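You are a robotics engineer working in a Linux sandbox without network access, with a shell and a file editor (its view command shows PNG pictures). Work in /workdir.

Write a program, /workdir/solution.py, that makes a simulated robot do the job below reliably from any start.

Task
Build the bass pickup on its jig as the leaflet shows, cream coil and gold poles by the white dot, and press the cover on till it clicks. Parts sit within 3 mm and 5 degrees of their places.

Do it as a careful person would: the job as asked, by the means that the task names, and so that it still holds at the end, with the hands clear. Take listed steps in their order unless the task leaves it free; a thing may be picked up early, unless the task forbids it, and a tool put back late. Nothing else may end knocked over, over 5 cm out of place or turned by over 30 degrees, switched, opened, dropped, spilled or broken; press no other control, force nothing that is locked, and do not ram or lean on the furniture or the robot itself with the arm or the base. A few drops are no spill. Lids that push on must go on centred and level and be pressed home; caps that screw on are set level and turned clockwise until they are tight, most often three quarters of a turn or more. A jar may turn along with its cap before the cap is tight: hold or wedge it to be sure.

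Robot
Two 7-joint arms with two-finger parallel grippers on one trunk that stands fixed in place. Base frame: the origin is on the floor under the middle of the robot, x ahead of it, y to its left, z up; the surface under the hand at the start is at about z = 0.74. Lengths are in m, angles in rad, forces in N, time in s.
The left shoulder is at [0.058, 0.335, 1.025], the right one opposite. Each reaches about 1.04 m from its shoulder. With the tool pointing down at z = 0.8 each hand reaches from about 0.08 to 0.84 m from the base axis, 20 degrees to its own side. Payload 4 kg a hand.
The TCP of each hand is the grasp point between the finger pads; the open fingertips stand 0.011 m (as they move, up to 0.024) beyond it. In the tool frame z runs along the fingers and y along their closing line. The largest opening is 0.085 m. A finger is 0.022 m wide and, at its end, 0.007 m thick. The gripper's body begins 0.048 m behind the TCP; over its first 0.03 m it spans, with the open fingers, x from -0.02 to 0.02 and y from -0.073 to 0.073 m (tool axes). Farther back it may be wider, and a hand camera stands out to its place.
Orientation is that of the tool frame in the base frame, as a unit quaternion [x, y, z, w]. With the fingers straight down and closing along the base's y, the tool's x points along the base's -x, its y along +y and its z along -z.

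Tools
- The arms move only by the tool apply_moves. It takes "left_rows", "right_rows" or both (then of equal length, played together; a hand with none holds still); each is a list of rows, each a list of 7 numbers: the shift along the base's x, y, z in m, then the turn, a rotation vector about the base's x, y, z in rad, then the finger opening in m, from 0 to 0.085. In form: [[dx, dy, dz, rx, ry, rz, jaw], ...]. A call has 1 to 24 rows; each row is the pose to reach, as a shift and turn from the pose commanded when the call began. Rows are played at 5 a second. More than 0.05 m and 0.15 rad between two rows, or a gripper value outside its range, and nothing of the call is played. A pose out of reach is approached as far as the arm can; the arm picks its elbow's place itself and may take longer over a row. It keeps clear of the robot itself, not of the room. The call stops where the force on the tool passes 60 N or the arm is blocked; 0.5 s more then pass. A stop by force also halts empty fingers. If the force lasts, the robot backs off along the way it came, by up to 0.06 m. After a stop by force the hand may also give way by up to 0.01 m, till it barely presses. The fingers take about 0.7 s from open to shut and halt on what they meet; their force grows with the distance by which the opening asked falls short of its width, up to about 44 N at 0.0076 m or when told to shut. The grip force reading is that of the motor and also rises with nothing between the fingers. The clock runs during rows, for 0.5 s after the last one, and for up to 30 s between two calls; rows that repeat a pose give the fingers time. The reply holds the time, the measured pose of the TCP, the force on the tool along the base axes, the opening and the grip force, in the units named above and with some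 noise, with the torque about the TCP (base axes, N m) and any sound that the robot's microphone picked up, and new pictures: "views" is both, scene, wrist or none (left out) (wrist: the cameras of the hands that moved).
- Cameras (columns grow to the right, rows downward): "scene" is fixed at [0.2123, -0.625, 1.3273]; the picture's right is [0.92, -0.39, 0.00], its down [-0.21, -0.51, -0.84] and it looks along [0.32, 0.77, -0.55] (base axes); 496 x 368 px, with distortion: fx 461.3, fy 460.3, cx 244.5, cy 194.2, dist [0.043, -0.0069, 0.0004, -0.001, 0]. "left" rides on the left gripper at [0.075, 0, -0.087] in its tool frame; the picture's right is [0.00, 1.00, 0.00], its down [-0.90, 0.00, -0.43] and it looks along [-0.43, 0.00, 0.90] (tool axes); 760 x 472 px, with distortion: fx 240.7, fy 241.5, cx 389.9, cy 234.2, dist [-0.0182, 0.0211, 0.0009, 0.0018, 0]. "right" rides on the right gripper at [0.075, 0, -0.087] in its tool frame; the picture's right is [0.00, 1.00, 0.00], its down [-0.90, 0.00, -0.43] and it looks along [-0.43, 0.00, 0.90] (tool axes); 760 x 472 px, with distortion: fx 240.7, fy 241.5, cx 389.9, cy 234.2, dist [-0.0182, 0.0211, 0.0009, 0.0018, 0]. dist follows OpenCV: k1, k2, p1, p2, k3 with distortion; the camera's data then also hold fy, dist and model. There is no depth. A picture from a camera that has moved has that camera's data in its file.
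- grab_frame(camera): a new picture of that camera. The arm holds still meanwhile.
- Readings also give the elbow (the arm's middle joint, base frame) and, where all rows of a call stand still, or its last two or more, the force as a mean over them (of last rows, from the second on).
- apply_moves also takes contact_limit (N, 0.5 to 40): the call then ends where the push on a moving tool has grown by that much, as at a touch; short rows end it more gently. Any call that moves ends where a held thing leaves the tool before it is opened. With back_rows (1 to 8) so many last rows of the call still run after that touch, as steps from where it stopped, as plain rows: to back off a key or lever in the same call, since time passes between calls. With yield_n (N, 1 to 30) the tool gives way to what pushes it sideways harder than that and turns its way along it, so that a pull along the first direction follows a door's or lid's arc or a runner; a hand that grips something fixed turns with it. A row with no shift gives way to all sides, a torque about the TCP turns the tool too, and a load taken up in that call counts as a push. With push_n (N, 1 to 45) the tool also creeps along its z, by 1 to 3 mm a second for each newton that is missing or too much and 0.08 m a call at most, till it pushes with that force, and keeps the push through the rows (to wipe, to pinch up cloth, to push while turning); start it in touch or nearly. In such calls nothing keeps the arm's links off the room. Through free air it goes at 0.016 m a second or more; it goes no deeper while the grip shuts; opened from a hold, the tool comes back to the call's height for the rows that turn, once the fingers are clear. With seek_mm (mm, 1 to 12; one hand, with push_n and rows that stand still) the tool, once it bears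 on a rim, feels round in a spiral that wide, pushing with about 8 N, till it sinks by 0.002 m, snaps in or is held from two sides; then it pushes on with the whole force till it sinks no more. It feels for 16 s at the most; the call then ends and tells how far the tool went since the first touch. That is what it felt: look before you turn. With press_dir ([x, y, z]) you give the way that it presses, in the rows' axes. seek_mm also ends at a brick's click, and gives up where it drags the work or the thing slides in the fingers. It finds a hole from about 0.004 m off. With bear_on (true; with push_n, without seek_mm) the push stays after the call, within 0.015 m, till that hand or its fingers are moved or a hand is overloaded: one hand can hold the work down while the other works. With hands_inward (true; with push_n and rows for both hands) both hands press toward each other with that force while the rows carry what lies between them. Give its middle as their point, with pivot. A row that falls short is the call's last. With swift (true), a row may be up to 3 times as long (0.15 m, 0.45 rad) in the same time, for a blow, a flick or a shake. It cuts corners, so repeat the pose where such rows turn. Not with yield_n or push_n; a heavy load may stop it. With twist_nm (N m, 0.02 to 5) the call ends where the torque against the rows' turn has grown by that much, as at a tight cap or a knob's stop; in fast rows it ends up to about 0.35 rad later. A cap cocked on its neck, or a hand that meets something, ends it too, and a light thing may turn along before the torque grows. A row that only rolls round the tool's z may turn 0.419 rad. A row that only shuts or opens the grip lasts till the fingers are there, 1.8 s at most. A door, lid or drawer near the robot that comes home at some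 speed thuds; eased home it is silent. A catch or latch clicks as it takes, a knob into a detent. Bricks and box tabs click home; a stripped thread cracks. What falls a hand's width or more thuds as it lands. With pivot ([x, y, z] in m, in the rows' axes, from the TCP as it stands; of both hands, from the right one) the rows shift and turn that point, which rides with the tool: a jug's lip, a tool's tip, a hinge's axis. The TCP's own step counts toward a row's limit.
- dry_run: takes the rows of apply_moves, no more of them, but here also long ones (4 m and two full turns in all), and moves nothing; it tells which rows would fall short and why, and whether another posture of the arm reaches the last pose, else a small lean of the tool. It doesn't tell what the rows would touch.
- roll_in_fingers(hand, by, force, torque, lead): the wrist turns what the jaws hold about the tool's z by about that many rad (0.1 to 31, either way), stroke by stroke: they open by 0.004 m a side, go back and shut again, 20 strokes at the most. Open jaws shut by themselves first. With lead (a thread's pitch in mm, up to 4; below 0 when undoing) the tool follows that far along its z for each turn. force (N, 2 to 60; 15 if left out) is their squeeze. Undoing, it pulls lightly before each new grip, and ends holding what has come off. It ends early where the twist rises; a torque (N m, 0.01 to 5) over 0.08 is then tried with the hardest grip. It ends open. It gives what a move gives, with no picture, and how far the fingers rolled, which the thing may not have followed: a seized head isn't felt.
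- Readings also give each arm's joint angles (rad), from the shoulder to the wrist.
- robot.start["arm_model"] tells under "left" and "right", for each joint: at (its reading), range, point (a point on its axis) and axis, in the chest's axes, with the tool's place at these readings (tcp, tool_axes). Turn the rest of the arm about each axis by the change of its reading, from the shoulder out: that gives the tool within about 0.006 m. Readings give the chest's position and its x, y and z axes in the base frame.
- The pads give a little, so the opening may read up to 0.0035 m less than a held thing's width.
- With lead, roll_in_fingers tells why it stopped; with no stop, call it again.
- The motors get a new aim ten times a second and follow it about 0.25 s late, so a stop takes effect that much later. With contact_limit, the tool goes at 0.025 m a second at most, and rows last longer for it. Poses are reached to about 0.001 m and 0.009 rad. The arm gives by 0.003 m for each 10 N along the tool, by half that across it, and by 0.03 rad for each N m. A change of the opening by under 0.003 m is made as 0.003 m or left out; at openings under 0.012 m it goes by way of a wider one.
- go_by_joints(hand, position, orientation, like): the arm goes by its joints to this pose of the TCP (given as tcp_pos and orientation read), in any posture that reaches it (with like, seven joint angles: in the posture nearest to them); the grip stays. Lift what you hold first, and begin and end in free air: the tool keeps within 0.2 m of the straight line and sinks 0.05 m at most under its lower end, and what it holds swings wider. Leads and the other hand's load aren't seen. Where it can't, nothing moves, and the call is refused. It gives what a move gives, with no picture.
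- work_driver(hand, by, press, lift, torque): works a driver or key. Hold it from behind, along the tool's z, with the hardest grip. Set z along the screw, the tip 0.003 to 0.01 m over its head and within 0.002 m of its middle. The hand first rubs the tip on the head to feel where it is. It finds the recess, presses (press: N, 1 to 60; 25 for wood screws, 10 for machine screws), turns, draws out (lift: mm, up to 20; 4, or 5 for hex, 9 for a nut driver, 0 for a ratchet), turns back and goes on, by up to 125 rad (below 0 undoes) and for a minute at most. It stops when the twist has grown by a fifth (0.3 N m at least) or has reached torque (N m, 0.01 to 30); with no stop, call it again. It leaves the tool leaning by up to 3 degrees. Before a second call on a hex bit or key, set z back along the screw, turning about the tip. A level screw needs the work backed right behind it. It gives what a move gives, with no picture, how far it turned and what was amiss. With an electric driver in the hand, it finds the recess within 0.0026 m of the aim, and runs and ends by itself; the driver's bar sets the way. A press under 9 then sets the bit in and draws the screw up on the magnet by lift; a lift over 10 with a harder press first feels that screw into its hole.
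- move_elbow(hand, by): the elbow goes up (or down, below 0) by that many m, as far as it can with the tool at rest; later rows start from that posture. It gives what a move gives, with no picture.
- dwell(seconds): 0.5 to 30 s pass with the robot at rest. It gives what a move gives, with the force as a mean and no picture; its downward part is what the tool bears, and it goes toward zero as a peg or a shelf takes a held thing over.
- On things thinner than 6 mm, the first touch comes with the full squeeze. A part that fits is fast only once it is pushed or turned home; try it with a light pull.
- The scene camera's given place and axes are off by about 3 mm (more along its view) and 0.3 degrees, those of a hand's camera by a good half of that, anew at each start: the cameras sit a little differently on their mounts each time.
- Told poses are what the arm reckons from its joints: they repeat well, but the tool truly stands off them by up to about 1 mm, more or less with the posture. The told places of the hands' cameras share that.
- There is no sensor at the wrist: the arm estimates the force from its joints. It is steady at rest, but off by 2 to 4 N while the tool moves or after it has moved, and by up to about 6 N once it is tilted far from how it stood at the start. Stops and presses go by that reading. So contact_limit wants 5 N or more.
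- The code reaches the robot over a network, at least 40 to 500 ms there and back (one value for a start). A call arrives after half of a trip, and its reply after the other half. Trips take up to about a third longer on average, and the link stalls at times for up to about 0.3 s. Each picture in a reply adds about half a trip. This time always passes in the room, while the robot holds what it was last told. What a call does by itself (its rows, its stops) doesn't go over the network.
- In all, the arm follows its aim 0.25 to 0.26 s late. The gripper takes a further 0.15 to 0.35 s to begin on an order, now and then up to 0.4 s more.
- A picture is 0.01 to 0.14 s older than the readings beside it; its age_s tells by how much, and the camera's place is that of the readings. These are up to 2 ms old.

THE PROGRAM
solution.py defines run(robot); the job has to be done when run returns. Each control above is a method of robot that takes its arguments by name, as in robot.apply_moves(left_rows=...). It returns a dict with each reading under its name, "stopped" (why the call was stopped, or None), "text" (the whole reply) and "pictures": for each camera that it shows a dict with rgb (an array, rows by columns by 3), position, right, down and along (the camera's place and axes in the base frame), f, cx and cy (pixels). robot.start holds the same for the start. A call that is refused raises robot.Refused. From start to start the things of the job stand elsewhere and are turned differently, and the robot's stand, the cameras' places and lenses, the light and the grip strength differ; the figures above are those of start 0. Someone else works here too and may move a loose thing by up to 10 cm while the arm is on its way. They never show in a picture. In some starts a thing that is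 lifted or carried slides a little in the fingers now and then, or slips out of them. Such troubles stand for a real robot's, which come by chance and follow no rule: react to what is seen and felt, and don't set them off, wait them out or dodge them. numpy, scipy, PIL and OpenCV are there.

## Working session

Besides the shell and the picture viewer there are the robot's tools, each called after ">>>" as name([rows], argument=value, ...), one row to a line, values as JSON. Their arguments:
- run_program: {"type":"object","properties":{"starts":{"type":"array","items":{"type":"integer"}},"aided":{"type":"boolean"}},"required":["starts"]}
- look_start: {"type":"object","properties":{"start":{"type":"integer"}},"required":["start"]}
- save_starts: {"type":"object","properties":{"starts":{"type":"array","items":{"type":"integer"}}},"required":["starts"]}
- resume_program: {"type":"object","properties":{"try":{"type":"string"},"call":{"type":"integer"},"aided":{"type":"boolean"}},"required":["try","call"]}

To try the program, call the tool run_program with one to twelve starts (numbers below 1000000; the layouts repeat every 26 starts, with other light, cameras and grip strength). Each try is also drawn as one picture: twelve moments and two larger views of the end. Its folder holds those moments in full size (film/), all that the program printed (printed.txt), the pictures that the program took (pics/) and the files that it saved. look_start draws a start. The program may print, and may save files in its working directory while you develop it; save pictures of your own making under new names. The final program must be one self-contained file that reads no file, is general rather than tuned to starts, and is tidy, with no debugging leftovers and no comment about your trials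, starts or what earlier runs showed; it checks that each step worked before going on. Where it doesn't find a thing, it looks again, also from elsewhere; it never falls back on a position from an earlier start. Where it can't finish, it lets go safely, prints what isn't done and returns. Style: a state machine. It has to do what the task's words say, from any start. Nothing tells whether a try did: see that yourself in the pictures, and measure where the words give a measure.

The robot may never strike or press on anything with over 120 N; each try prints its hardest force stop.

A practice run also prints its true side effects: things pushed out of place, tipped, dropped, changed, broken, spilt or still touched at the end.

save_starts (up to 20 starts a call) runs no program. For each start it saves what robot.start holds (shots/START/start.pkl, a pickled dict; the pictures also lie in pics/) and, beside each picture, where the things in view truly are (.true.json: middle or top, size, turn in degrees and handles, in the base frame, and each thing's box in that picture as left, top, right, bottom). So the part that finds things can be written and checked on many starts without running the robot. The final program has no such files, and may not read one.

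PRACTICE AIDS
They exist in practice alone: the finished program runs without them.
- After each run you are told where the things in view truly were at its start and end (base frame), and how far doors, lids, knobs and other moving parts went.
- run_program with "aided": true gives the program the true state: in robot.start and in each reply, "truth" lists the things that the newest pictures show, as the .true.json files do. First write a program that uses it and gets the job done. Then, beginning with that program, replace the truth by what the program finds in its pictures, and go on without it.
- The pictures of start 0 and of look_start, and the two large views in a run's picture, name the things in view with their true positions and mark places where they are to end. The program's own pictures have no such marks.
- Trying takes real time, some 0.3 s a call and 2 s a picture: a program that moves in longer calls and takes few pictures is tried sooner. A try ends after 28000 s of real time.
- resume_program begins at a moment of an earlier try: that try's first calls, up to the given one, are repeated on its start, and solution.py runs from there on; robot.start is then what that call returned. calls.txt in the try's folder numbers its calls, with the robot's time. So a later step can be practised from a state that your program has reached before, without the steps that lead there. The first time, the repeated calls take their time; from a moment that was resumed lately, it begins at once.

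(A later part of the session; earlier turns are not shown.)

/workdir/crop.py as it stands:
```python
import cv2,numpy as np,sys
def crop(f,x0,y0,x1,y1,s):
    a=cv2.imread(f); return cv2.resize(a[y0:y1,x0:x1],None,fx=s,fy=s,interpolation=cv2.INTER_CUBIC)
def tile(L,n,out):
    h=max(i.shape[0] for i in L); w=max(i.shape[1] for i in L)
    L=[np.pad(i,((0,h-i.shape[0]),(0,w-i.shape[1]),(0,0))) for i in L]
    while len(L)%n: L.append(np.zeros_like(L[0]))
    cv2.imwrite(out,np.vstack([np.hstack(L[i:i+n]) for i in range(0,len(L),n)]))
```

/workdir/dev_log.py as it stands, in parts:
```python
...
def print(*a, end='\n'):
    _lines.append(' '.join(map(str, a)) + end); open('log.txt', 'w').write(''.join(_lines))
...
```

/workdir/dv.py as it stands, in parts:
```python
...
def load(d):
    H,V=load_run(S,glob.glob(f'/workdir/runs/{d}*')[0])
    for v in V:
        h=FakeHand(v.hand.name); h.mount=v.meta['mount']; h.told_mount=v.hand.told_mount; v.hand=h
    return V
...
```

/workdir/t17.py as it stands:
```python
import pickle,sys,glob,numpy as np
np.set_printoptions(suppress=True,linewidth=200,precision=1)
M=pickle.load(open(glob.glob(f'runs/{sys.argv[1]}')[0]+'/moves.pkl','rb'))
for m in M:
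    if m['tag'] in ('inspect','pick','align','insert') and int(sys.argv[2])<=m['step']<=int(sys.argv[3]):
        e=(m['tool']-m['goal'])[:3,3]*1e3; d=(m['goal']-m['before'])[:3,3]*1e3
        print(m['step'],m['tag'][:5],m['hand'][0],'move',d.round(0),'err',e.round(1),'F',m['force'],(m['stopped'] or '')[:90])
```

```bash
cd /workdir; cat p7_job.py
```

```text
# --------------------------------------------------------------------------------------
# The job
# --------------------------------------------------------------------------------------

@dataclass(eq=False)
class Step:
    """A step of the leaflet. The heights are those of the part's foot above its seat."""
    shape: Shape
    seat: np.ndarray        # on the jig's top, with the white dot toward +y
    base: Shape             # the part that locates it
    entry: float            # where it first meets its guides
    guided: float           # below this, the guides hold it
    release: float          # where it is let go
    play: float             # how far off it may be and still find its guides
    proud: float            # how high its highest corner may seem to be once it is let go


STEPS = ([Step(PLATE, millimetres(0, 0, 0), JIG, *millimetres(8, 3, -1, 1.3, 3.5)),
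          Step(BAR, millimetres(0, 0, 1.5), PLATE, *millimetres(2.8, 1.4, -0.5, 1.0, 1.2)),
          Step(CREAM, millimetres(0, 11.3, 7.5), PLATE, *millimetres(10, 6, -0.5, 1.0, 1.8)),
          Step(BLACK, millimetres(0, -11.3, 7.5), PLATE, *millimetres(13, 7.8, 6, 0.8, 1.8))]
         + [Step(metal, np.array([x, side * ROW_OFFSET, 1.5 * MM]), coil, *millimetres(19, 15, 11.5, 1.1, 2.8))
            for metal, coil, side in ((GOLD, CREAM, 1), (SILVER, BLACK, -1)) for x in HOLE_ROW]
         + [Step(COVER, millimetres(0, 0, 1.5), PLATE, *millimetres(22, 9, 1, 0.8, 5))])
NUDGES = [(0, 0), (0, 0), (0, 1), (0, -1), (1, 0), (-1, 0), (1.2, 1.2), (-1.2, -1.2), (1.2, -1.2), (-1.2, 1.2)]
TRAVEL_HEIGHT = 0.115
SETBACKS_ALLOWED = 14
EASY_GRASP, EASY_DRAG = 17, 6        # costs


class GiveUp(Exception):
    """The job cannot be carried on."""


class Builder:
    """The state machine: each state is a method that returns the next state.

    prepare > calibrate > take_stock > choose > inspect > pick > align > insert > check > choose ...
    A part that cannot go straight to its seat goes pick > set_down > choose. One that is missing
    or has fallen leads through recover or survey to take_stock. The last check leads to press.
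    """

    def __init__(self, robot):
        self.robot = robot
        self.hands = [Hand(robot, name) for name in ("left", "right")]
        self.bench = Bench()
        self.views, self.scans = [], 0
        self.grasp = self.held = self.goal = None
        self.setbacks = [0] * (len(STEPS) + 1)
        self.refits, self.barred = [], []
        self.tapped = self.clicked = False

    def run(self):
        state = self.prepare
        try:
            while state:
                state = state()
        except (GiveUp, self.robot.Refused) as reason:
            self.give_up(reason)

    # ---- helpers -------------------------------------------------------------------

    @property
    def step(self):
        return STEPS[min(len(self.bench.built), len(STEPS) - 1)]

    @property
    def hand(self):
        return self.grasp.hand

    def setback(self, what):
        print(f"{self.step.shape.name}: {what}")
        self.setbacks[len(self.bench.built)] += 1
        if max(self.setbacks) > SETBACKS_ALLOWED:
            raise GiveUp(what)

    def seat(self):
        """Where the present part's foot has to go, following the part that locates it."""
        step, top = self.step, self.bench.jig.place @ pose((0, 0, JIG.size[2]))
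        seat = top @ pose(step.seat)
        for earlier, thing in zip(STEPS, self.bench.built):
            if thing.shape is step.base:
                seat = thing.place @ pose(step.seat - earlier.seat)
        return flat(*seat[:2, 3], top[2, 3] + step.seat[2], yaw_of(seat))

    def track(self, views, hidden=()):
        """Measures afresh the built parts that guide others, as they have play on their pins.

        Gives what carries a pose of the bench to where these views show it, by the jig's marks."""
        jig, built = self.bench.jig, self.bench.built
        shown = refine(views, JIG_MARKS, jig.place, freedom(1, 1, 0.3, yaw=0.3), hidden, (3, 2, 1.25))
        shown = shown @ inverse(jig.place)
        for thing in built:
            if any(thing.shape is step.base for step in STEPS):
                face = (-np.inf, -np.inf, thing.place[2, 3] + thing.shape.face)
                above = [np.maximum(other.corners(MM), face) for other in built
                         if other is not thing and other.corners()[:, 2].max() > face[2] + MM]
                thing.place = inverse(shown) @ refine(views, thing.shape, shown @ thing.place,
                                                      freedom(0.4, 0.4, yaw=0.3), [*hidden, *above], (2, 1.5, 1.25))
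        return shown

    def way(self, hand, goal):
        """The corners of the empty hand's way to a goal."""
        up, over, _ = hand.route(goal, self.bench.floor + TRAVEL_HEIGHT)
        clear = min(up[2, 3] - hand.aim[2, 3], HOVER * (hand.aim[2, 3] < self.bench.floor + 0.06))
        return [raised(hand.aim, clear), hand.pulled_in(up), hand.pulled_in(over), goal]

    def park_pose(self, hand):
        return tool_pose((0.36, hand.side * 0.45, self.bench.floor + 0.22), hand.side * 70 * DEG)

    def park(self, hand):
        goal = self.park_pose(hand)
        if not close(hand.aim, goal, 0.02, 0.2) and not hand.move(*self.way(hand, goal)):
            self.rise(hand, self.bench.floor + 0.15)
            hand.untangle(goal)

    def make_room(self, hand):
        for other in self.hands:
            if other is not hand:
                self.park(other)

    def rise(self, hand, height):
        for _ in range(2):
            if hand.aim[2, 3] < height - MM:
                hand.move(raised(hand.aim, height - hand.aim[2, 3]))

    def scan(self, variant=0):
        """Pictures of the whole table; each variant takes them from other places."""
        views, height = [], self.bench.floor + 0.135
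        for hand in self.hands:
            self.rise(hand, height)
            if hand.tangled:
                hand.untangle(self.park_pose(hand))
            hand.jaw = OPEN
        dx, dy, yaw = ((0, 0, 15), (-0.06, 0.07, 30), (-0.03, -0.07, 25))[variant % 3]
        columns = [(0.42 + dx, 0), (0.56 + dx, 0), (0.72 + dx, 0.2)]
        for ys, order in (((0.3, -0.1), columns), ((0.1, -0.3), columns[::-1])):
            for x, lean in order:
                views += look_together(self.hands, [
                    hand.pulled_in(tool_pose((x, y + dy, height), hand.side * yaw * DEG, (lean, 0)))
                    for hand, y in zip(self.hands, ys)])
        return views

    def look_over(self, hand, point, count):
        """Close pictures of a place from several sides."""
        over = tool_pose((*point[:2], self.bench.floor + 0.095), hand.side * np.pi / 2)
        self.rise(hand, over[2, 3])
        return [hand.look(hand.pulled_in(over @ pose(offset)), jaw=OPEN)
                for offset in millimetres((-35, -55, 0), (-75, 55, 0), (-95, -35, 0), (-15, 35, 0))[:count]]

    def carry_to(self, goal, look=False):
        """Takes the held thing to a pose, no higher over the table than a clear way needs."""
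        hand, around, size = self.hand, Surroundings(self.bench), self.held.shape.size
        points = np.vstack([hand_points(self.grasp.width, self.grasp.width),
                            carry(self.held.place, skin(size * (-0.5, -0.5, 0), size * (0.5, 0.5, 1), 6 * MM))])
        for height in self.bench.floor + np.arange(0.055, 0.2, 0.008):
            corners = hand.route(goal, height)
            poses = [corners[0]] + hand.path(corners[1:2], 0.01, corners[0])
            if all(around.cost(carry(raised(tool, -5 * MM), points)) == 0
                   and carry(tool, points)[:, 2].min() > self.bench.floor + POLE_LENGTH + 5 * MM for tool in poses):
                break
        return hand.move(*corners, step=0.03, look=look)

    def let_go(self, margin):
        self.hand.move(jaw=max(self.hand.width, self.grasp.width) + margin)
        self.held = None

    # ---- states --------------------------------------------------------------------

    def prepare(self):
        """Looks for the jig."""
        self.views = self.scan(self.setbacks[0])
        self.bench.jig = find_jig(self.views, self.bench.coarse, self.bench.floor)
        if self.bench.jig is None:
            self.setback("the jig is not in sight")
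            return self.prepare
        return self.calibrate

    def calibrate(self):
        """Each hand feels the jig's height and sets its camera by the jig's screws and dot."""
        bench, jigs = self.bench, []
        top = bench.jig.place @ pose((0, 0, JIG.size[2]))
        for hand in self.hands:
            self.make_room(hand)
            above = hand.pulled_in(tool_pose(top[:3, 3] + (0, 0, 0.05), hand.side * np.pi / 2))
            hand.move(*self.way(hand, above), jaw=0.02)
            touched = hand.lower(raised(above, -0.038), slow=0.022, limit=6) > 2 * MM
            jig = Thing(JIG, raised(bench.jig.place, hand.tool[2, 3] - tip_length(hand.width) - top[2, 3]))
            self.rise(hand, top[2, 3] + 0.055)
            views = best_views([view for view in self.views if view.hand is hand], jig.place, 3)
            for yaw, back, height in ((15, 0, 0.055), (90, 0, 0.055), (180, 0, 0.055), (90, 0.07, 0.11)):
                over = tool_pose(top[:3, 3] + (-back, 0, height), hand.side * yaw * DEG)
                views.append(hand.look(hand.pulled_in(over @ pose((-0.055, 0, 0))), jaw=OPEN))
            if calibrate(hand, views, jig) < 0.7 or not touched:
                self.setback("the jig is not where it seemed to be")
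                return self.prepare
            jigs.append(jig.place)
        middle = np.mean([place[:3, 3] for place in jigs], 0)
        bench.floor = middle[2]
        bench.jig.place = flat(*middle, yaw_of(jigs[0] + jigs[1]))
        for hand, place in zip(self.hands, jigs):
            hand.correct(middle - place[:3, 3])
            print(hand.name, "bias", np.round(hand.bias / MM, 1), bench.floor)  # DEV
        for view in self.views:
            view.tool = shifted(view.tool, view.hand.bias)
        return self.take_stock

    def survey(self):
        """Looks over the whole table again, from other places if the last look found nothing."""
        self.views = self.views[-16:] + self.scan(self.scans)
        return self.take_stock

    def take_stock(self):
        self.bench.take_stock(self.views, [step.shape for step in STEPS[len(self.bench.built):]])
        self.scans += 1
        return self.choose

    def is_barred(self, grasp):
        """Whether this grasp has failed before, or two others that differ only in their turn."""
        wrist = grasp.hand.wrist
        alike = [other.tool for other in self.barred if other.hand is grasp.hand and other.width == grasp.width
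                 and np.linalg.norm(wrist(other.tool) - wrist(grasp.tool)) < 15 * MM]
        return len(alike) > 1 or any(close(tool, grasp.tool, 15 * MM, 0.5) for tool in alike)

    def plan(self, things, ways, limit=np.inf):
        """The best of the ways(surroundings, hands, thing) to get at any of these things."""
        options = []
        for thing in things:
            around = Surroundings(self.bench, thing)
            grasps = [grasp for grasp in ways(around, self.hands, thing)
                      if grasp.cost < limit and not self.is_barred(grasp)]
            options += [(grasp, around) for grasp in grasps[:12]]
        for grasp, around in sorted(options, key=lambda option: option[0].cost):
            if not grasp.fits and grasp.spot is None:
                grasp.spot = free_spot(around, self.hands, grasp, in_jaws(grasp.thing, grasp.tool))
            if grasp.fits or grasp.spot is not None:
                return grasp
        return None

    def choose(self):
        """Picks the next thing to take: the step's part, or else whatever is in its way."""
        bench = self.bench
        needed = bench.strays() or bench.parts(self.step.shape)
        free = [thing for thing in needed if not bench.riders(thing)]
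        direct = grasps_of if bench.strays() else partial(grasps_of, seat=self.seat())
        choices = [(free, direct, EASY_GRASP), (free, drags_of, EASY_DRAG), (free, direct)]
        choices += [([other], grasps_of) for thing in needed
                    for other in bench.riders(thing) + bench.neighbours(thing, 0.05)]
        grasp = next(filter(None, (self.plan(*choice) for choice in choices + [(needed, drags_of)])), None)
        if grasp is None:
            self.setback("cannot be got at" if needed else "not in sight")
            return self.survey
        self.grasp, self.views, self.scans = grasp, [], 0
        return self.inspect

    def inspect(self):
        """Hovers over the thing, sees whether it is still there and measures its place."""
        grasp, hand, thing = self.grasp, self.hand, self.grasp.thing
        self.make_room(hand)
        way = self.way(hand, grasp.above(HOVER))
        onward = [] if grasp.fits else [way[-1], raised(grasp.spot, HOVER), grasp.spot]
        if not (hand.reaches(way + [grasp.tool] + onward) and hand.move(*way, jaw=grasp.opening, look=True)):
            self.setback("out of reach that way")
            self.barred.append(grasp)
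            return self.choose
        views = [hand.view()]
        place = comb(views, thing.shape, thing.place, thing.sliding(3, 0), thing.sliding(0.5, 0))
        place = refine(views, thing.shape, place, thing.sliding(2, 3))
        merit = support(views, thing.shape, place)
        print("inspect", np.round((place - thing.place)[:3, 3] / MM, 1), round(merit, 2))  # DEV
        if merit > (0.3 if isinstance(thing.shape, Pole) else 0.5):
            grasp.tool, thing.place = place @ inverse(thing.place) @ grasp.tool, place
            print("goldness", round(goldness(views, place), 2)) if isinstance(thing.shape, Pole) else 0  # DEV
            if isinstance(thing.shape, Pole) and pole_of(views, place).shape is not thing.shape:
                self.setback("is of the other metal")
                thing.shape = pole_of(views, place).shape
                return self.choose
        elif not any(np.linalg.norm(point - thing.middle) < 4 * MM for point in self.bench.doubted):
            self.setback("not where it was")
            self.bench.doubted.append(thing.middle)
            return self.survey
        return self.pick if grasp.width else self.drag

    def drag(self):
        """Presses the shut fingers on a block that they cannot get round, and slides it clear."""
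        grasp, hand, thing = self.grasp, self.hand, self.grasp.thing
        self.setback("has to be slid into the open")
        self.barred.append(grasp)
        hand.lower(raised(grasp.tool, -2 * MM), slow=0.01)
        start = hand.tool
        hand.move(shifted(hand.aim, (grasp.spot - grasp.tool)[:3, 3] * (1, 1, 0)), step=4 * MM, push_n=8)
        hand.aim = hand.tool
        thing.place = shifted(thing.place, (hand.tool - start)[:3, 3] * (1, 1, 0))
        self.rise(hand, hand.aim[2, 3] + HOVER)
        return self.choose

    def pick(self):
        """Goes down, shuts the jaws and feels whether the thing is between them."""
        grasp, hand, thing = self.grasp, self.hand, self.grasp.thing
        hand.move(grasp.above(HOVER - 0.01))
        short = hand.lower(grasp.tool, slow=4 * MM)
        if short < 2.5 * MM:
            hand.move(raised(hand.aim, 0.7 * MM * bool(hand.reply["stopped"])),
                      jaw=grasp.width - GRIPS[thing.shape].squeeze)
            print("pick short", round(short / MM, 1), "width", hand.width)  # DEV
            if hand.holding and abs(hand.width - grasp.width) < 3.5 * MM:
                self.held = in_jaws(thing, hand.tool)
                self.bench.loose.remove(thing)
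                return self.align if grasp.fits else self.set_down
            if thing.shape is BAR and grasp.width < BAR.size[0]:
                hand.move(jaw=0)
                if hand.holding:
                    return self.rethink_bar
            hand.move(jaw=grasp.opening)
        self.setback("the fingers did not get it")
        self.barred.append(grasp)
        self.bench.doubted.append(thing.middle)
        return self.recover

    def rethink_bar(self):
        """The jaws tell whether the bar lies flat or stands on its edge."""
        hand, bar = self.hand, self.grasp.thing
        self.setback("lies otherwise than it seemed")
        middle = carry(hand.tool, in_jaws(bar, hand.tool).middle)
        bottom = max(bar.corners()[:, 2].min(), self.bench.floor)
        rests = rests_of(BAR, flat(*middle[:2], bottom, yaw_of(bar.place)))
        bar.place = rests[int(hand.width < BAR.size[1:].mean())].place
        hand.move(jaw=self.grasp.opening + 6 * MM)
        self.rise(hand, hand.aim[2, 3] + HOVER)
        return self.choose

    def set_down(self):
        """Puts the held thing on a clear part of the table, to be taken afresh."""
        grasp, hand, held = self.grasp, self.hand, self.held
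        for _ in range(3):
            if grasp.spot is None:
                grasp.spot = free_spot(Surroundings(self.bench), self.hands, grasp, held)
            if grasp.spot is None:
                break
            spot, grasp.spot = grasp.spot, None
            arrived = self.carry_to(raised(spot, 0.022))
            short = hand.lower(raised(spot, -3 * MM), slow=0.012) - 3 * MM if arrived and hand.holding else np.inf
            print("set down short", round(short / MM, 1))  # DEV
            if not hand.holding:
                self.setback("slipped out of the fingers")
                return self.recover
            laid = Thing(held.shape, hand.tool @ held.place)
            if short < (9 * MM if hand.reply["stopped"] else 2.5 * MM):
                self.let_go(14 * MM)
                hand.move(raised(hand.aim, HOVER))
                if laid.on_its_side:
                    laid.place = raised(laid.place, -short)
                else:
                    laid.place = flat(*laid.middle[:2], self.bench.floor, yaw_of(laid.place))
                self.bench.loose.append(laid)
                if self.bench.built and self.bench.is_on_jig(grasp.thing) and not self.bench.strays():
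                    self.bench.built.pop()
                    return self.check
                return self.choose
            self.bench.doubted.append(laid.middle)
        raise GiveUp("there is no room to set it down")

    def align(self):
        """Carries the part over its seat and measures there how it sits in the fingers."""
        hand, step, held = self.hand, self.step, self.held
        arrived = self.carry_to(raised(seat_pose(hand, held, self.seat()), step.entry + 7 * MM), look=True)
        if not hand.holding:
            self.setback("slipped out of the fingers")
            return self.recover
        view = hand.view()
        seen = view.tool @ held.place if isinstance(held.shape, Pole) else held_pose(view, held)
        if seen is None or not arrived:
            self.setback("has shifted in the fingers" if arrived else "cannot be brought to its seat so")
            return self.set_down
        held.place = inverse(view.tool) @ seen
        shown = self.track([view], [Thing(held.shape, seen).corners(2 * MM)])
        self.goal = seat_pose(hand, held, shown @ self.seat())
        return self.insert

    def insert(self):
        """Lowers the part by feel; where it lands on a rim, lifts it and tries a little aside."""
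        hand, step = self.hand, self.step
        rim = step.entry
        for nudge in NUDGES:
            goal = shifted(self.goal, carry(pose(turn=turn_of(self.seat())), (*nudge, 0)) * step.play)
            hand.move(raised(goal, rim + 3 * MM))
            height = hand.lower(raised(goal, step.release), slow=0.03) + step.release
            print("insert", nudge, round(height / MM, 1), np.round((hand.tool - goal)[:2, 3] / MM, 1))  # DEV
            if not hand.holding:
                self.setback("slipped out of the fingers")
                return self.recover
            if height < step.guided + min(rim - step.entry, 3 * MM):
                self.let_go(7 * MM)
                self.tapped = False
                return self.check
            rim = max(rim, height)
            self.rise(hand, goal[2, 3] + rim + 3 * MM)
        self.setback("does not go in")
        return self.set_down

    def recover(self):
        """After a miss or a fall: opens the hand and looks at the place from close by."""
        hand, self.held = self.hand, None
        place = hand.tool[:3, 3]
        if self.bench.jig.distance(place) < 0.01:
            self.tapped = False
            return self.check
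        self.views = self.look_over(hand, place, 3)
        return self.survey

    def check(self):
        """Sees whether the part sits on its seat."""
        step = self.step
        self.views = self.look_over(self.hand, self.bench.jig.middle, 2)
        shown = self.track(self.views, [Thing(step.shape, self.seat()).corners(MM)])
        seat = self.seat()
        offset = seated_offset(self.views, step.shape, shown @ seat)
        if offset is None:
            self.setback("is not on its seat")
            self.views = self.look_over(self.hand, self.bench.jig.middle, 4)
            return self.survey
        if max(0, offset[2, 3]) + abs(offset[2, :2]) @ step.shape.size[:2] / 2 > step.proud:
            self.setback("stands proud")
            if not self.tapped:
                return self.tap
            self.bench.loose.append(Thing(step.shape, seat @ offset))
            self.refits.append(step)
            if self.refits.count(step) % 2 == 0 and step.shape in (BAR, CREAM, BLACK):
                self.bench.loose.append(self.bench.built.pop())
            return self.choose
        self.bench.built.append(Thing(step.shape, seat @ flat(*offset[:2, 3], 0, yaw_of(offset))))
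        self.barred, self.bench.doubted = [], []
        return self.press if step.shape is COVER else self.choose

    def fingertips_on(self, opening, along=0.0):
        """Brings the fingertips down on the top of the present part until they touch it."""
        hand, shape = self.hand, self.step.shape
        tool = grasp_pose(np.eye(4), opening, shape.face, along)
        goal = seat_pose(hand, Thing(shape, inverse(tool)), self.seat())
        hand.move(*hand.route(raised(goal, self.step.entry + 4 * MM), goal[2, 3] + 0.03), jaw=opening)
        return hand.lower(raised(goal, -MM), slow=0.03, limit=10) - MM

    def tap(self):
        """Pushes a part that has caught on its way down."""
        self.fingertips_on(0.036 if self.step.shape is COVER else 0.0)
        self.tapped = True
        return self.check

    def press(self):
        """Presses on both long rims of the cover, harder each time, until it clicks."""
        hand = self.hand
        for along in millimetres(0, 25, -25, 0):
            self.fingertips_on(0.036, along)
            for force in (15, 25, 35, 45):
                hand.move(*[hand.aim] * 4, push_n=force)
                hand.aim = hand.tool
                print("press", force, hand.tool[2, 3], hand.heard)  # DEV
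                if any(word in sound for sound in hand.heard for word in ("snap", "click")):
                    self.clicked = True
                    break
            self.rise(hand, hand.aim[2, 3] + 0.01)
            views = self.look_over(hand, self.bench.jig.middle, 2)
            offset = seated_offset(views, COVER, self.track(views, [self.bench.built[-1].corners(MM)]) @ self.seat())
            if self.clicked and offset is not None and offset[2, 3] < MM and tilt_of(offset) < 1.5 * DEG:
                return self.finish
        raise GiveUp("the cover does not click home")

    def finish(self):
        for hand in self.hands:
            self.park(hand)
        print("The pickup is built and its cover has clicked home.")
        return None

    def give_up(self, reason):
        """Lets go of whatever is held, where it rests on something, and tells what is left."""
        try:
            if self.held and self.hand.holding:
                self.hand.lower(raised(self.hand.aim, self.bench.floor - self.hand.aim[2, 3]), slow=0.06)
                self.let_go(10 * MM)
            for hand in self.hands:
                self.park(hand)
        except self.robot.Refused as refusal:
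            print("The hands could not be withdrawn:", refusal)
        left = [step.shape.name for step in STEPS[len(self.bench.built):]]
        print(f"Stopped ({reason}). Not done:", ", ".join(left + ["pressing the cover home"]))


def run(robot):
    Builder(robot).run()
```

```bash
cd /workdir; python dv.py 022_start27 36:46 1.5; python t17.py 022_start27 3 3 | tail -22; cat runs/022_start27/printed.txt | tail -30 | cut -c1-300
```

```text
3 inspe l move [135.  31. -24.] err [-0.3 -0.2 -0.1] F [ 0.5 -1.3  0.5] 
3 pick l move [  0.   1. -10.] err [-0.3  0.2 -0.1] F [ 0.2 -0.8  0.7] 
3 pick l move [  0.  -0. -30.] err [-0.1 -0.  -0.7] F [ 0.9 -1.6  1.2] 
3 pick l move [0. 0. 0.] err [ 0.  -0.2  0.1] F [ 0.9 -1.6  1.2] 
3 align l move [ -69. -107.   48.] err [ 5.6  8.7 -0.7] F [ 1.3 -0.9  0.3] 
3 inspe l move [ 0.  0. -0.] err [ 0.2 -0.  -0. ] F [-1.1 -1.2  1.7] 
3 pick l move [  0.   0. -10.] err [-0.4 -0.1  0.1] F [-0.6 -2.8  0.8] 
3 pick l move [  0.   0. -30.] err [-0.4 -0.2 -0.6] F [ 0.8 -1.2  1.5] 
3 pick l move [0. 0. 0.] err [-0.2 -0.2 -0.3] F [ 0.9 -1.1  1.3] 
3 align l move [173. -54.  47.] err [-0.9  1.9  0.4] F [-0.2 -2.1  1. ] 
3 inser l move [ 0.  0. -4.] err [-0.9  1.2  4. ] F [-0.2 -2.   0.9] 
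3 inser l move [  1.  -1. -14.] err [-0.3  3.  10. ] F [-0.4 -0.8  0.2] 
3 inser l move [0. 0. 3.] err [-0.1 -0.2  0.4] F [ 0.9 -0.6 -1. ] 
3 inser l move [ 0. -3. -0.] err [ 0.7  2.6 -0.2] F [ 0.  -0.2 -0.9] 
3 inser l move [ -1.  -3. -13.] err [0.8 2.8 4.2] F [-0.3 -1.1  1.3] stopped in row 12 (left hand): the force on the tool changed by as much as was asked; the 
3 inser l move [0. 0. 0.] err [ 0.6  1.9 -0.4] F [-0.2 -1.1  1.2] 
Stopped (not in sight). Not done: black coil, gold pole, gold pole, gold pole, gold pole,  | MB 678 | setbacks: 18
```

View /workdir/v/a.png

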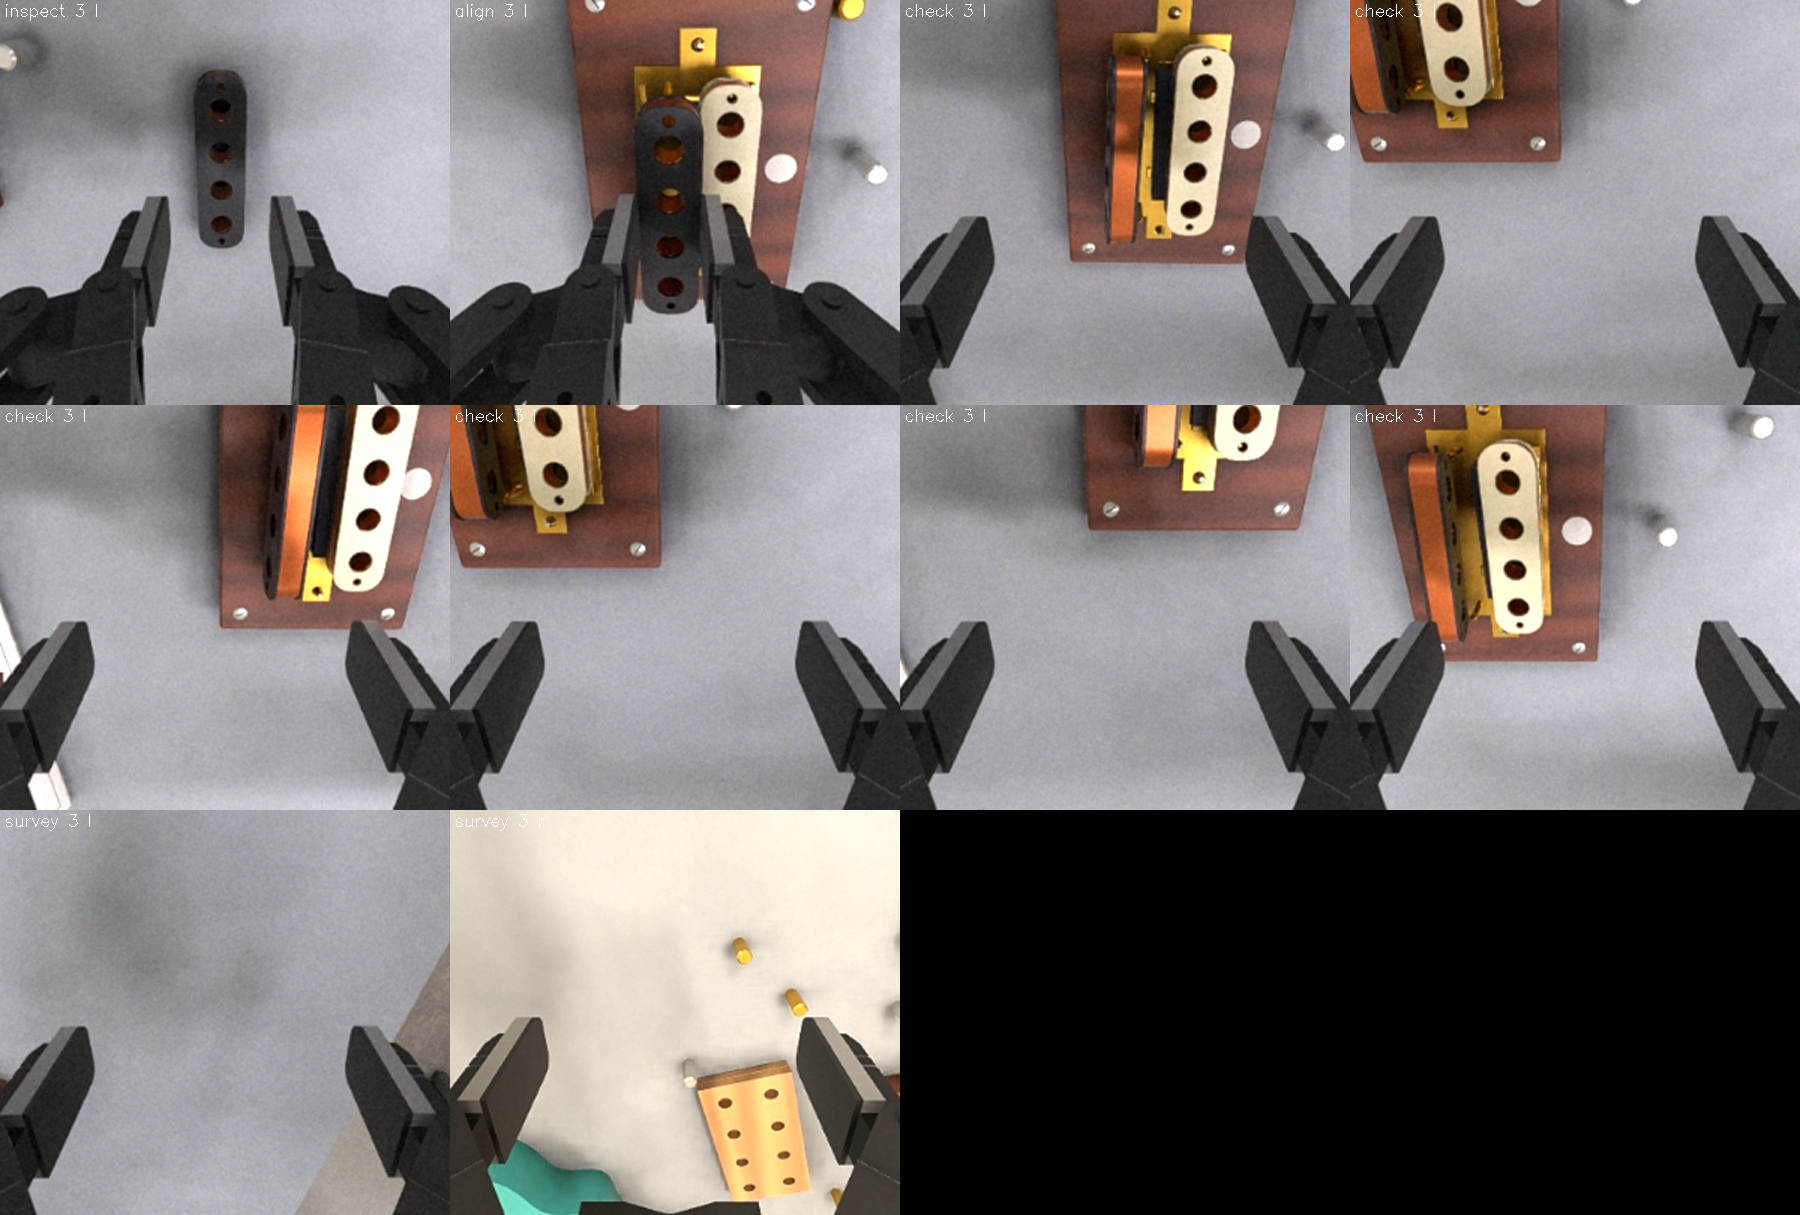

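```bash
cd /workdir; cat dev_log.py; head -c 2500 runs/022_start27/calls.txt; python - <<'E'
import pickle,numpy as np,glob
np.set_printoptions(suppress=True,linewidth=200,precision=2)
M=pickle.load(open('runs/022_start27/moves.pkl','rb'))
print(M[0].keys())
E
grep -c "at its end" runs/*/log.txt | grep -v ":0"
```

```text
import pickle as _pk
_LOG = []
TAG = ['']
_vinit = View.__init__
def _logged(self, picture, hand):
    _vinit(self, picture, hand)
    self.index = len(_LOG)
    _LOG.append(dict(tag=TAG[0], hand=hand.name, tool=hand.tool, width=hand.width, mount=hand.mount.copy(),
                     position=list(picture['position']), time=hand.reply.get('time'), truth=hand.reply.get('truth'), **_STATE))
    _pk.dump(_LOG, open('views.pkl', 'wb'))
View.__init__ = _logged
_STATE = {}
_B = []
def _wrap(name):
    f = getattr(Builder, name)
    def g(self):
        _B[:] = [self]
        TAG[0] = name
        b = self.bench
        dump = lambda t: t and (t.shape.name, t.place.copy())
        _STATE.update(step=len(b.built), jig=dump(b.jig), built=[dump(t) for t in b.built], loose=[dump(t) for t in b.loose],
                      held=dump(self.held), thing=self.grasp and dump(self.grasp.thing), floor=b.floor)
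        r = f(self)
        if name == 'take_stock':
            print('  stock', ' '.join(t.shape.name[:3] + str(np.round(t.middle * 1e3).astype(int).tolist()).replace(' ', '') + (f'/{tilt_of(t.place)/DEG:.0f}' if tilt_of(t.place) > .02 else '') for t in b.loose))
        if name == 'choose' and self.grasp and r == self.inspect:
            k = self.grasp; y, l, tw = k.hand.angles(k.tool)
            print(f'== [{len(b.built)}] v{len(_LOG)} t={max(h.reply["time"] for h in self.hands)}', k.thing.shape.name, np.round(k.thing.middle * 1e3), k.hand.name, f'twist {tw/DEG:.0f} lean', np.round(l / DEG), f'open {k.opening*1e3:.0f} fits {k.fits} cost {k.cost:.1f}', '' if k.spot is None else np.round(k.spot[:3, 3] * 1e3))
        return r
    g.__name__ = name
    setattr(Builder, name, g)
for _n in 'prepare calibrate survey take_stock choose inspect pick set_down align insert check press recover tap drag'.split():
    _wrap(_n)
_follow = Hand.follow
_MOVES = []
def _f(self, reply, poses, free=True):
    before = self.aim
    ok = _follow(self, reply, poses, free)
    _MOVES.append(dict(tag=TAG[0], hand=self.name, ok=ok, stopped=reply['stopped'], before=before, goal=poses[-1], aim=self.aim, tool=self.tool, force=self.force, time=reply['time'], step=_STATE.get('step'), width=self.width))
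    _pk.dump(_MOVES, open('moves.pkl', 'wb'))
    odd = [l for l in reply['text'].split('\n') if not l.startswith(('time', 'left_', 'right_', 'chest', 'truth')) and 'allow a turn' not in l]
    odd = [o for o in odd if 'changed by as much as was asked' not in o]
    if odd or (not ok and not reply['stopped']): print('   !', TAG[0], self.name, ok, [o[:200] for o in odd])
    return ok
Hand.follow = _f

_print = print
_lines = []
def print(*a, end='\n'):
    _lines.append(' '.join(map(str, a)) + end); open('log.txt', 'w').write(''.join(_lines))
np.set_printoptions(suppress=True, linewidth=200)

def run(robot):
    Builder(robot).run()
    import resource
    _print(_lines[-1].strip()[:90], '| MB', resource.getrusage(0).ru_maxrss // 1024, '| setbacks:', sum(l.split(':')[0] in [s.shape.name for s in STEPS] for l in _lines))
1 1.8 s apply_moves
2 4.0 s apply_moves
3 6.2 s apply_moves
4 8.9 s apply_moves
5 11.3 s apply_moves
6 13.5 s apply_moves
7 17.8 s apply_moves
8 22.0 s apply_moves
9 27.7 s apply_moves
10 29.4 s apply_moves
11 30.4 s apply_moves
12 31.9 s apply_moves
13 33.6 s apply_moves
14 37.4 s apply_moves
15 41.3 s apply_moves
16 45.5 s apply_moves
17 50.7 s apply_moves
18 55.0 s apply_moves
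19 56.1 s apply_moves
20 59.3 s apply_moves
21 62.7 s apply_moves
22 66.6 s apply_moves
23 70.4 s apply_moves
24 87.8 s apply_moves
25 88.1 s dry_run
26 92.0 s apply_moves
27 93.3 s apply_moves
28 96.2 s apply_moves
29 98.4 s apply_moves
30 101.5 s apply_moves
31 102.8 s apply_moves
32 106.1 s apply_moves
33 107.5 s apply_moves
34 108.8 s apply_moves
35 110.5 s apply_moves
36 112.5 s apply_moves
37 113.8 s dry_run
38 114.6 s dry_run
39 118.3 s apply_moves
40 118.6 s dry_run
41 123.6 s apply_moves
42 124.9 s apply_moves
43 127.8 s apply_moves
44 129.4 s apply_moves
45 132.1 s apply_moves
46 135.8 s apply_moves
47 137.2 s apply_moves
48 138.3 s apply_moves
49 143.1 s apply_moves
50 143.5 s dry_run
51 144.6 s dry_run
52 149.7 s apply_moves
53 151.0 s apply_moves
54 153.8 s apply_moves
55 155.3 s apply_moves
56 158.2 s apply_moves
57 162.2 s apply_moves
58 163.8 s apply_moves
59 164.9 s apply_moves
60 169.8 s apply_moves
61 170.2 s dry_run
62 174.6 s apply_moves
63 175.9 s apply_moves
64 178.8 s apply_moves
65 180.4 s apply_moves
66 184.3 s apply_moves
67 185.6 s apply_moves
68 189.5 s apply_moves
69 190.6 s apply_moves
70 191.7 s apply_moves
71 194.1 s apply_moves
72 195.2 s apply_moves
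73 196.2 s apply_moves
74 198.9 s apply_moves
75 199.9 s apply_moves
76 201.2 s apply_moves
77 203.8 s apply_moves
78 204.9 s apply_moves
79 205.9 s apply_moves
80 208.5 s apply_moves
81 209.6 s apply_moves
82 210.8 s apply_moves
83 213.3 s apply_moves
84 215.1 s apply_moves
85 216.2 s apply_moves
86 217.7 s apply_moves
87 219.4 s apply_moves
88 221.3 s apply_moves
89 222.3 s dry_run
90 225.6 s apply_moves
91 226.8 s apply_moves
92 229.7 s apply_moves
93 232.0 s apply_moves
94 235.1 s apply_moves
95 236.4 s apply_moves
96 239.8 s apply_moves
97 241.6 s apply_moves
98 242.7 s apply_moves
99 244.4 s apply_moves
100 246.3 s apply_moves
101 247.3 s dry_run
102 251.3 s apply_moves
103 252.6 s apply_moves
104 255.5 s apply_moves
105 257.1 s apply_moves
106 260.2 s apply_moves
107 263.3 s apply_moves
108 267.4 s apply_moves
109 269.1 s apply_moves
110 270.1 s apply_moves
111 270.8 s dry_run
112 272.6 s applydict_keys(['tag', 'hand', 'ok', 'stopped', 'before', 'goal', 'aim', 'tool', 'force', 'time', 'step', 'width'])
runs/016_start7/log.txt:30
runs/022_start27/log.txt:48
```

>>> save_starts(starts=[27,50])

```text
shots/27: start.pkl, pics/000_scene.true.json, pics/000_right.true.json, pics/000_left.true.json
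shots/50: start.pkl, pics/000_scene.true.json, pics/000_right.true.json, pics/000_left.true.json
```

```bash
cd /workdir; python - <<'E'
import pickle,numpy as np,glob
np.set_printoptions(suppress=True,linewidth=200,precision=2)
for d in sorted(glob.glob('shots/*'),key=lambda s:int(s.split('/')[1])):
    s=pickle.load(open(d+'/start.pkl','rb'))
    print(d[6:],np.array(s['left_joint angles']),np.array(s['right_joint angles']),np.array(s['chest position']))
print(s['arm_model']['left'])
print(s['arm_model']['right'])
E
grep "at its end" runs/016_start7/log.txt | head -5 | cut -c1-250
```

```text
0 [-0.36  0.4  -0.82  1.43  0.29  1.44  2.68] [ 0.22  0.38 -0.47  1.35  0.17  1.46  2.46] [ 0.   -0.    1.02]
1 [-0.15  0.24 -0.68  1.51  0.15  1.44  2.61] [ 0.    0.61 -0.7   1.34  0.39  1.33  2.44] [-0.    0.    1.02]
2 [-0.31  0.44 -0.81  1.44  0.32  1.4   2.63] [ 0.06  0.33 -0.59  1.39  0.18  1.48  2.5 ] [-0.    0.    1.02]
3 [-0.2   0.52 -0.74  1.52  0.36  1.25  2.55] [-0.5   0.52 -1.15  1.43  0.47  1.49  2.51] [0.   0.   1.02]
4 [-0.1   0.46 -0.64  1.36  0.27  1.4   2.61] [-0.46  0.57 -0.96  1.53  0.48  1.29  2.58] [-0.   -0.    1.02]
5 [-0.13  0.43 -0.61  1.4   0.24  1.39  2.67] [-0.59  0.36 -1.28  1.55  0.35  1.49  2.44] [-0.   -0.    1.02]
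6 [ 0.06  0.27 -0.49  1.51  0.13  1.4   2.59] [-0.38  0.5  -1.01  1.37  0.42  1.49  2.53] [-0.   -0.    1.02]
7 [ 0.21  0.42 -0.52  1.41  0.21  1.36  2.41] [-0.44  0.52 -0.98  1.58  0.44  1.29  2.53] [-0.   -0.    1.02]
8 [-0.14  0.36 -0.49  1.46  0.17  1.36  2.78] [ 0.13  0.57 -0.53  1.23  0.28  1.41  2.5 ] [-0.    0.    1.02]
9 [-0.29  0.65 -1.1   1.41  0.58  1.43  2.34] [-0.54  0.69 -1.07  1.42  0.61  1.38  2.6 ] [-0.    0.    1.03]
10 [ 0.08  0.58 -0.61  1.24  0.33  1.42  2.48] [-0.62  0.68 -1.16  1.41  0.62  1.45  2.62] [-0.   -0.    1.02]
11 [-0.21  0.5  -0.74  1.48  0.34  1.3   2.57] [-0.15  0.58 -0.81  1.44  0.42  1.3   2.46] [-0.    0.    1.02]
12 [-0.65  0.52 -1.2   1.59  0.49  1.37  2.53] [ 0.14  0.6  -0.55  1.23  0.3   1.4   2.48] [0.   0.   1.02]
13 [ 0.54  0.48  0.94  1.54 -0.4   1.32 -2.69] [ 0.48  0.46 -0.21  1.37  0.1   1.32  2.44] [ 0.   -0.    1.02]
14 [-0.13  0.56 -0.84  1.3   0.41  1.45  2.47] [-0.45  0.53 -1.04  1.54  0.47  1.34  2.5 ] [-0.   -0.    1.02]
15 [ 0.35  0.38  0.69  1.59 -0.25  1.26 -2.75] [ 0.19  0.63 -0.52  1.24  0.3   1.35  2.46] [-0.   -0.    1.02]
16 [-0.18  0.36 -0.48  1.6   0.17  1.22  2.8 ] [-0.14  0.32 -0.77  1.51  0.22  1.41  2.5 ] [ 0.   -0.    1.02]
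17 [ 0.04  0.58 -0.64  1.3   0.34  1.36  2.48] [-0.21  0.28 -0.8   1.49  0.2   1.45  2.55] [ 0.   -0.    1.02]
18 [-0.05  0.54 -0.69  1.31  0.34  1.42  2.52] [-0.3   0.51 -0.93  1.39  0.4   1.44  2.52] [-0.   -0.    1.02]
19 [-0.23  0.49 -0.72  1.55  0.34  1.23  2.59] [-0.28  0.54 -0.89  1.48  0.43  1.32  2.49] [ 0.   -0.    1.02]
20 [-0.15  0.45 -0.63  1.46  0.27  1.32  2.64] [-0.34  0.56 -0.98  1.49  0.47  1.34  2.47] [-0.   -0.    1.02]
21 [-0.16  0.27 -0.72  1.55  0.18  1.39  2.57] [ 0.05  0.38 -0.65  1.47  0.23  1.36  2.43] [ 0.   -0.    1.02]
22 [ 0.3   0.41 -0.38  1.4   0.15  1.37  2.45] [-0.54  0.55 -0.99  1.53  0.47  1.32  2.63] [-0.    0.    1.02]
23 [ 0.64  0.32 -0.16  1.51  0.05  1.31  2.34] [ 0.46  0.73  1.17  1.37 -0.67  1.46 -2.47] [ 0.   -0.    1.02]
24 [-0.04  0.56 -0.69  1.34  0.36  1.37  2.49] [-0.54  0.62 -0.96  1.44  0.51  1.35  2.7 ] [ 0.   -0.    1.02]
25 [ 0.61  0.42  0.95  1.66 -0.36  1.25 -2.73] [ 0.74  0.31 -0.04  1.38  0.01  1.45  2.36] [-0.   -0.    1.02]
27 [ 2.33 -0.82  1.41  1.65  0.81  1.63  2.21] [ 0.14  0.41 -0.58  1.45  0.23  1.34  2.41] [-0.    0.    1.02]
50 [-0.15  0.55 -0.84  1.32  0.4   1.44  2.48] [-0.28  0.52 -0.91  1.39  0.4   1.43  2.52] [-0.   -0.    1.02]
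{'at': [-0.15586, 0.54891, -0.83898, 1.32558, 0.40282, 1.43902, 2.48151], 'range': [[-3.05433, 3.05433], [-2.19911, 2.19911], [-3.05433, 3.05433], [0.03491, 2.53073], [-3.05433, 3.05433], [-2.04204, 2.04204], [-3.05433, 3.05433]], 'point': [[0.06, 0.33, -0.1284], [0.0592, 0.3353, 0.0], [0.1666, 0.3586, 0.1795], [0.2717, 0.3708, 0.3614], [0.4317, 0.2394, 0.3366], [0.5146, 0.1749, 0.3227], [0.5146, 0.1748, 0.1552]], 'axis': [[0.0, 0.0, -1.0], [-0.1552, 0.9879, 0.0], [0.5154, 0.081, 0.8531], [0.5233, 0.7586, -0.3882], [0.7835, -0.6075, -0.1311], [0.6128, 0.7902, 0.0005], [0.0006, 0.0001, -1.0]], 'slides': [False, False, False, False, False, False, False], 'tcp': [0.5146, 0.1748, 0.0132], 'tool_axes': [[-1.0, -0.0005, -0.0006], [-0.0005, 1.0, 0.0001], [0.0006, 0.0001, -1.0]]}
{'at': [-0.27489, 0.5147, -0.90583, 1.38492, 0.403, 1.43257, 2.51851], 'range': [[-3.05433, 3.05433], [-2.19911, 2.19911], [-3.05433, 3.05433], [0.03491, 2.53073], [-3.05433, 3.05433], [-2.04204, 2.04204], [-3.05433, 3.05433]], 'point': [[0.06, -0.33, -0.1284], [0.0585, -0.3352, 0.0], [0.1565, -0.3694, 0.1831], [0.253, -0.3926, 0.3687], [0.4178, -0.2675, 0.3425], [0.503, -0.2063, 0.3279], [0.503, -0.2063, 0.1604]], 'axis': [[0.0, 0.0, 1.0], [0.2715, 0.9625, 0.0], [-0.4738, 0.1336, -0.8704], [-0.4918, 0.7798, 0.3874], [-0.8055, -0.5764, 0.1377], [-0.582, 0.8132, -0.0011], [-0.0007, 0.0009, 1.0]], 'slides': [False, False, False, False, False, False, False], 'tcp': [0.5031, -0.2064, 0.0184], 'tool_axes': [[-1.0, 0.0018, -0.0007], [0.0018, 1.0, -0.0009], [0.0007, -0.0009, -1.0]]}
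   ! inspect left False ['left hand out of reach, approached as far as the arm can: row 3 (row 3: joint 6, 7 at its end (1 is at the shoulder); short by 0.032 m and 0.07 rad)']
   ! inspect left False ['left hand out of reach, approached as far as the arm can: row 2 (row 2: joint 6, 7 at its end (1 is at the shoulder); short by 0.038 m and 0.087 rad)']
   ! inspect left False ['left hand out of reach, approached as far as the arm can: row 2 (row 2: joint 6, 7 at its end (1 is at the shoulder); short by 0.038 m and 0.087 rad)']
   ! inspect left False ['left hand out of reach, approached as far as the arm can: row 2 (row 2: joint 6, 7 at its end (1 is at the shoulder); short by 0.038 m and 0.087 rad)']
   ! inspect left False ['left hand out of reach, approached as far as the arm can: row 2 (row 2: joint 6, 7 at its end (1 is at the shoulder); short by 0.037 m and 0.087 rad)']
```

>>> save_starts(starts=[1000,1001,1002,1003,1004,1005,1006,1007,1008,1009,1010,1011,1012,1013,1014,1015,1016,1017,1018,1019])

```text
shots/1000: start.pkl, pics/000_scene.true.json, pics/000_right.true.json, pics/000_left.true.json
shots/1001: start.pkl, pics/000_scene.true.json, pics/000_right.true.json, pics/000_left.true.json
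shots/1002: start.pkl, pics/000_scene.true.json, pics/000_right.true.json, pics/000_left.true.json
shots/1003: start.pkl, pics/000_scene.true.json, pics/000_right.true.json, pics/000_left.true.json
shots/1004: start.pkl, pics/000_scene.true.json, pics/000_right.true.json, pics/000_left.true.json
shots/1005: start.pkl, pics/000_scene.true.json, pics/000_right.true.json, pics/000_left.true.json
shots/1006: start.pkl, pics/000_scene.true.json, pics/000_right.true.json, pics/000_left.true.json
shots/1007: start.pkl, pics/000_scene.true.json, pics/000_right.true.json, pics/000_left.true.json
shots/1008: start.pkl, pics/000_scene.true.json, pics/000_right.true.json, pics/000_left.true.json
shots/1009: start.pkl, pics/000_scene.true.json, pics/000_right.true.json, pics/000_left.true.json
shots/1010: start.pkl, pics/000_scene.true.json, pics/000_right.true.json, pics/000_left.true.json
shots/1011: start.pkl, pics/000_scene.true.json, pics/000_right.true.json, pics/000_left.true.json
shots/1012: start.pkl, pics/000_scene.true.json, pics/000_right.true.json, pics/000_left.true.json
shots/1013: start.pkl, pics/000_scene.true.json, pics/000_right.true.json, pics/000_left.true.json
shots/1014: start.pkl, pics/000_scene.true.json, pics/000_right.true.json, pics/000_left.true.json
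shots/1015: start.pkl, pics/000_scene.true.json, pics/000_right.true.json, pics/000_left.true.json
shots/1016: start.pkl, pics/000_scene.true.json, pics/000_right.true.json, pics/000_left.true.json
shots/1017: start.pkl, pics/000_scene.true.json, pics/000_right.true.json, pics/000_left.true.json
shots/1018: start.pkl, pics/000_scene.true.json, pics/000_right.true.json, pics/000_left.true.json
shots/1019: start.pkl, pics/000_scene.true.json, pics/000_right.true.json, pics/000_left.true.json
```

```bash
cd /workdir; python dv.py 022_start50 24:30 1.5;  python t17.py 022_start50 1 1 | head -8; cat t24.py; grep -n "stock" runs/022_start50/log.txt | sed -n 3p
```

```text
1 inspe r move [-333. -310.  125.] err [-0.2  0.4  0.5] F [ 0.3  1.4 -0.9] 
1 inspe l move [ 279. -321. -155.] err [ 0.1 -0.4 -0.3] F [ 1.6 -1.6 -1.3] 
1 pick l move [  0.  -0. -10.] err [ 0.  -0.3 -0.2] F [ 0.3 -0.8  1.5] 
1 pick l move [ -0.   0. -30.] err [-0.3 -0.4  0.1] F [-0.2 -0.5  0.8] 
1 pick l move [0. 0. 0.] err [-0.2 -0.5  0.6] F [ 0.5 -0.5  0.7] 
1 align l move [  -1. -192.   32.] err [  1.  165.   13.8] F [ 0.4 -1.2 -0.5] stopped in row 5 (left hand): the held thing left the tool; the commanded pose is now the 
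1 inspe l move [-60. 350.  85.] err [-0.3  0.8  0.2] F [-0.1 -1.1  0.3] 
1 inspe r move [243.  15. -69.] err [0.2 0.2 0.3] F [-0.5 -1.5 -2.4] 
from dv import *
# replan from the state of a view
d=sys.argv[1]; V=load(d); i=int(sys.argv[2]); m=V[i].meta
class H(Hand):
    def __init__(s,name): s.name=name; s.side=1 if name=='left' else -1; s.shoulder=np.array([.058,.335*s.side,1.025]); s.bias=np.zeros(3)
import pickle
st=pickle.load(open('shots/0/start.pkl','rb'))
class R: start=st
B=Builder(R); b=B.bench; b.floor=m['floor']; b.jig=Thing(JIG,m['jig'][1]); b.built=[Thing(SH[a],p) for a,p in m['built']]; b.loose=[Thing(SH[a],p) for a,p in m['loose']]
b.find_bounds([v for v in V[:i] if v.tag in('prepare','survey')][-12:])
t=time.time(); r=B.choose(); k=B.grasp
print(r.__name__,round(time.time()-t,1))
if k: y,l,tw=k.hand.angles(k.tool); print(k.thing.shape.name,np.round(k.thing.middle*1e3),k.hand.name,'w',k.width,k.opening,'tool',np.round(k.tool[:3,3]*1e3),round(y/DEG),np.round(l/DEG),k.fits,round(k.cost,1),None if k.spot is None else np.round(k.spot[:3,3]*1e3))
44:  stock pol[623,-230,748] cov[765,-189,751] cre[727,63,747] bla[768,-77,747] fer[640,125,746]/90 gol[735,-348,751] gol[523,-31,751] gol[540,-154,751] gol[592,56,751] sil[486,-115,751] sil[485,35,751] sil[538,78,751] sil[697,-62,751]
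```

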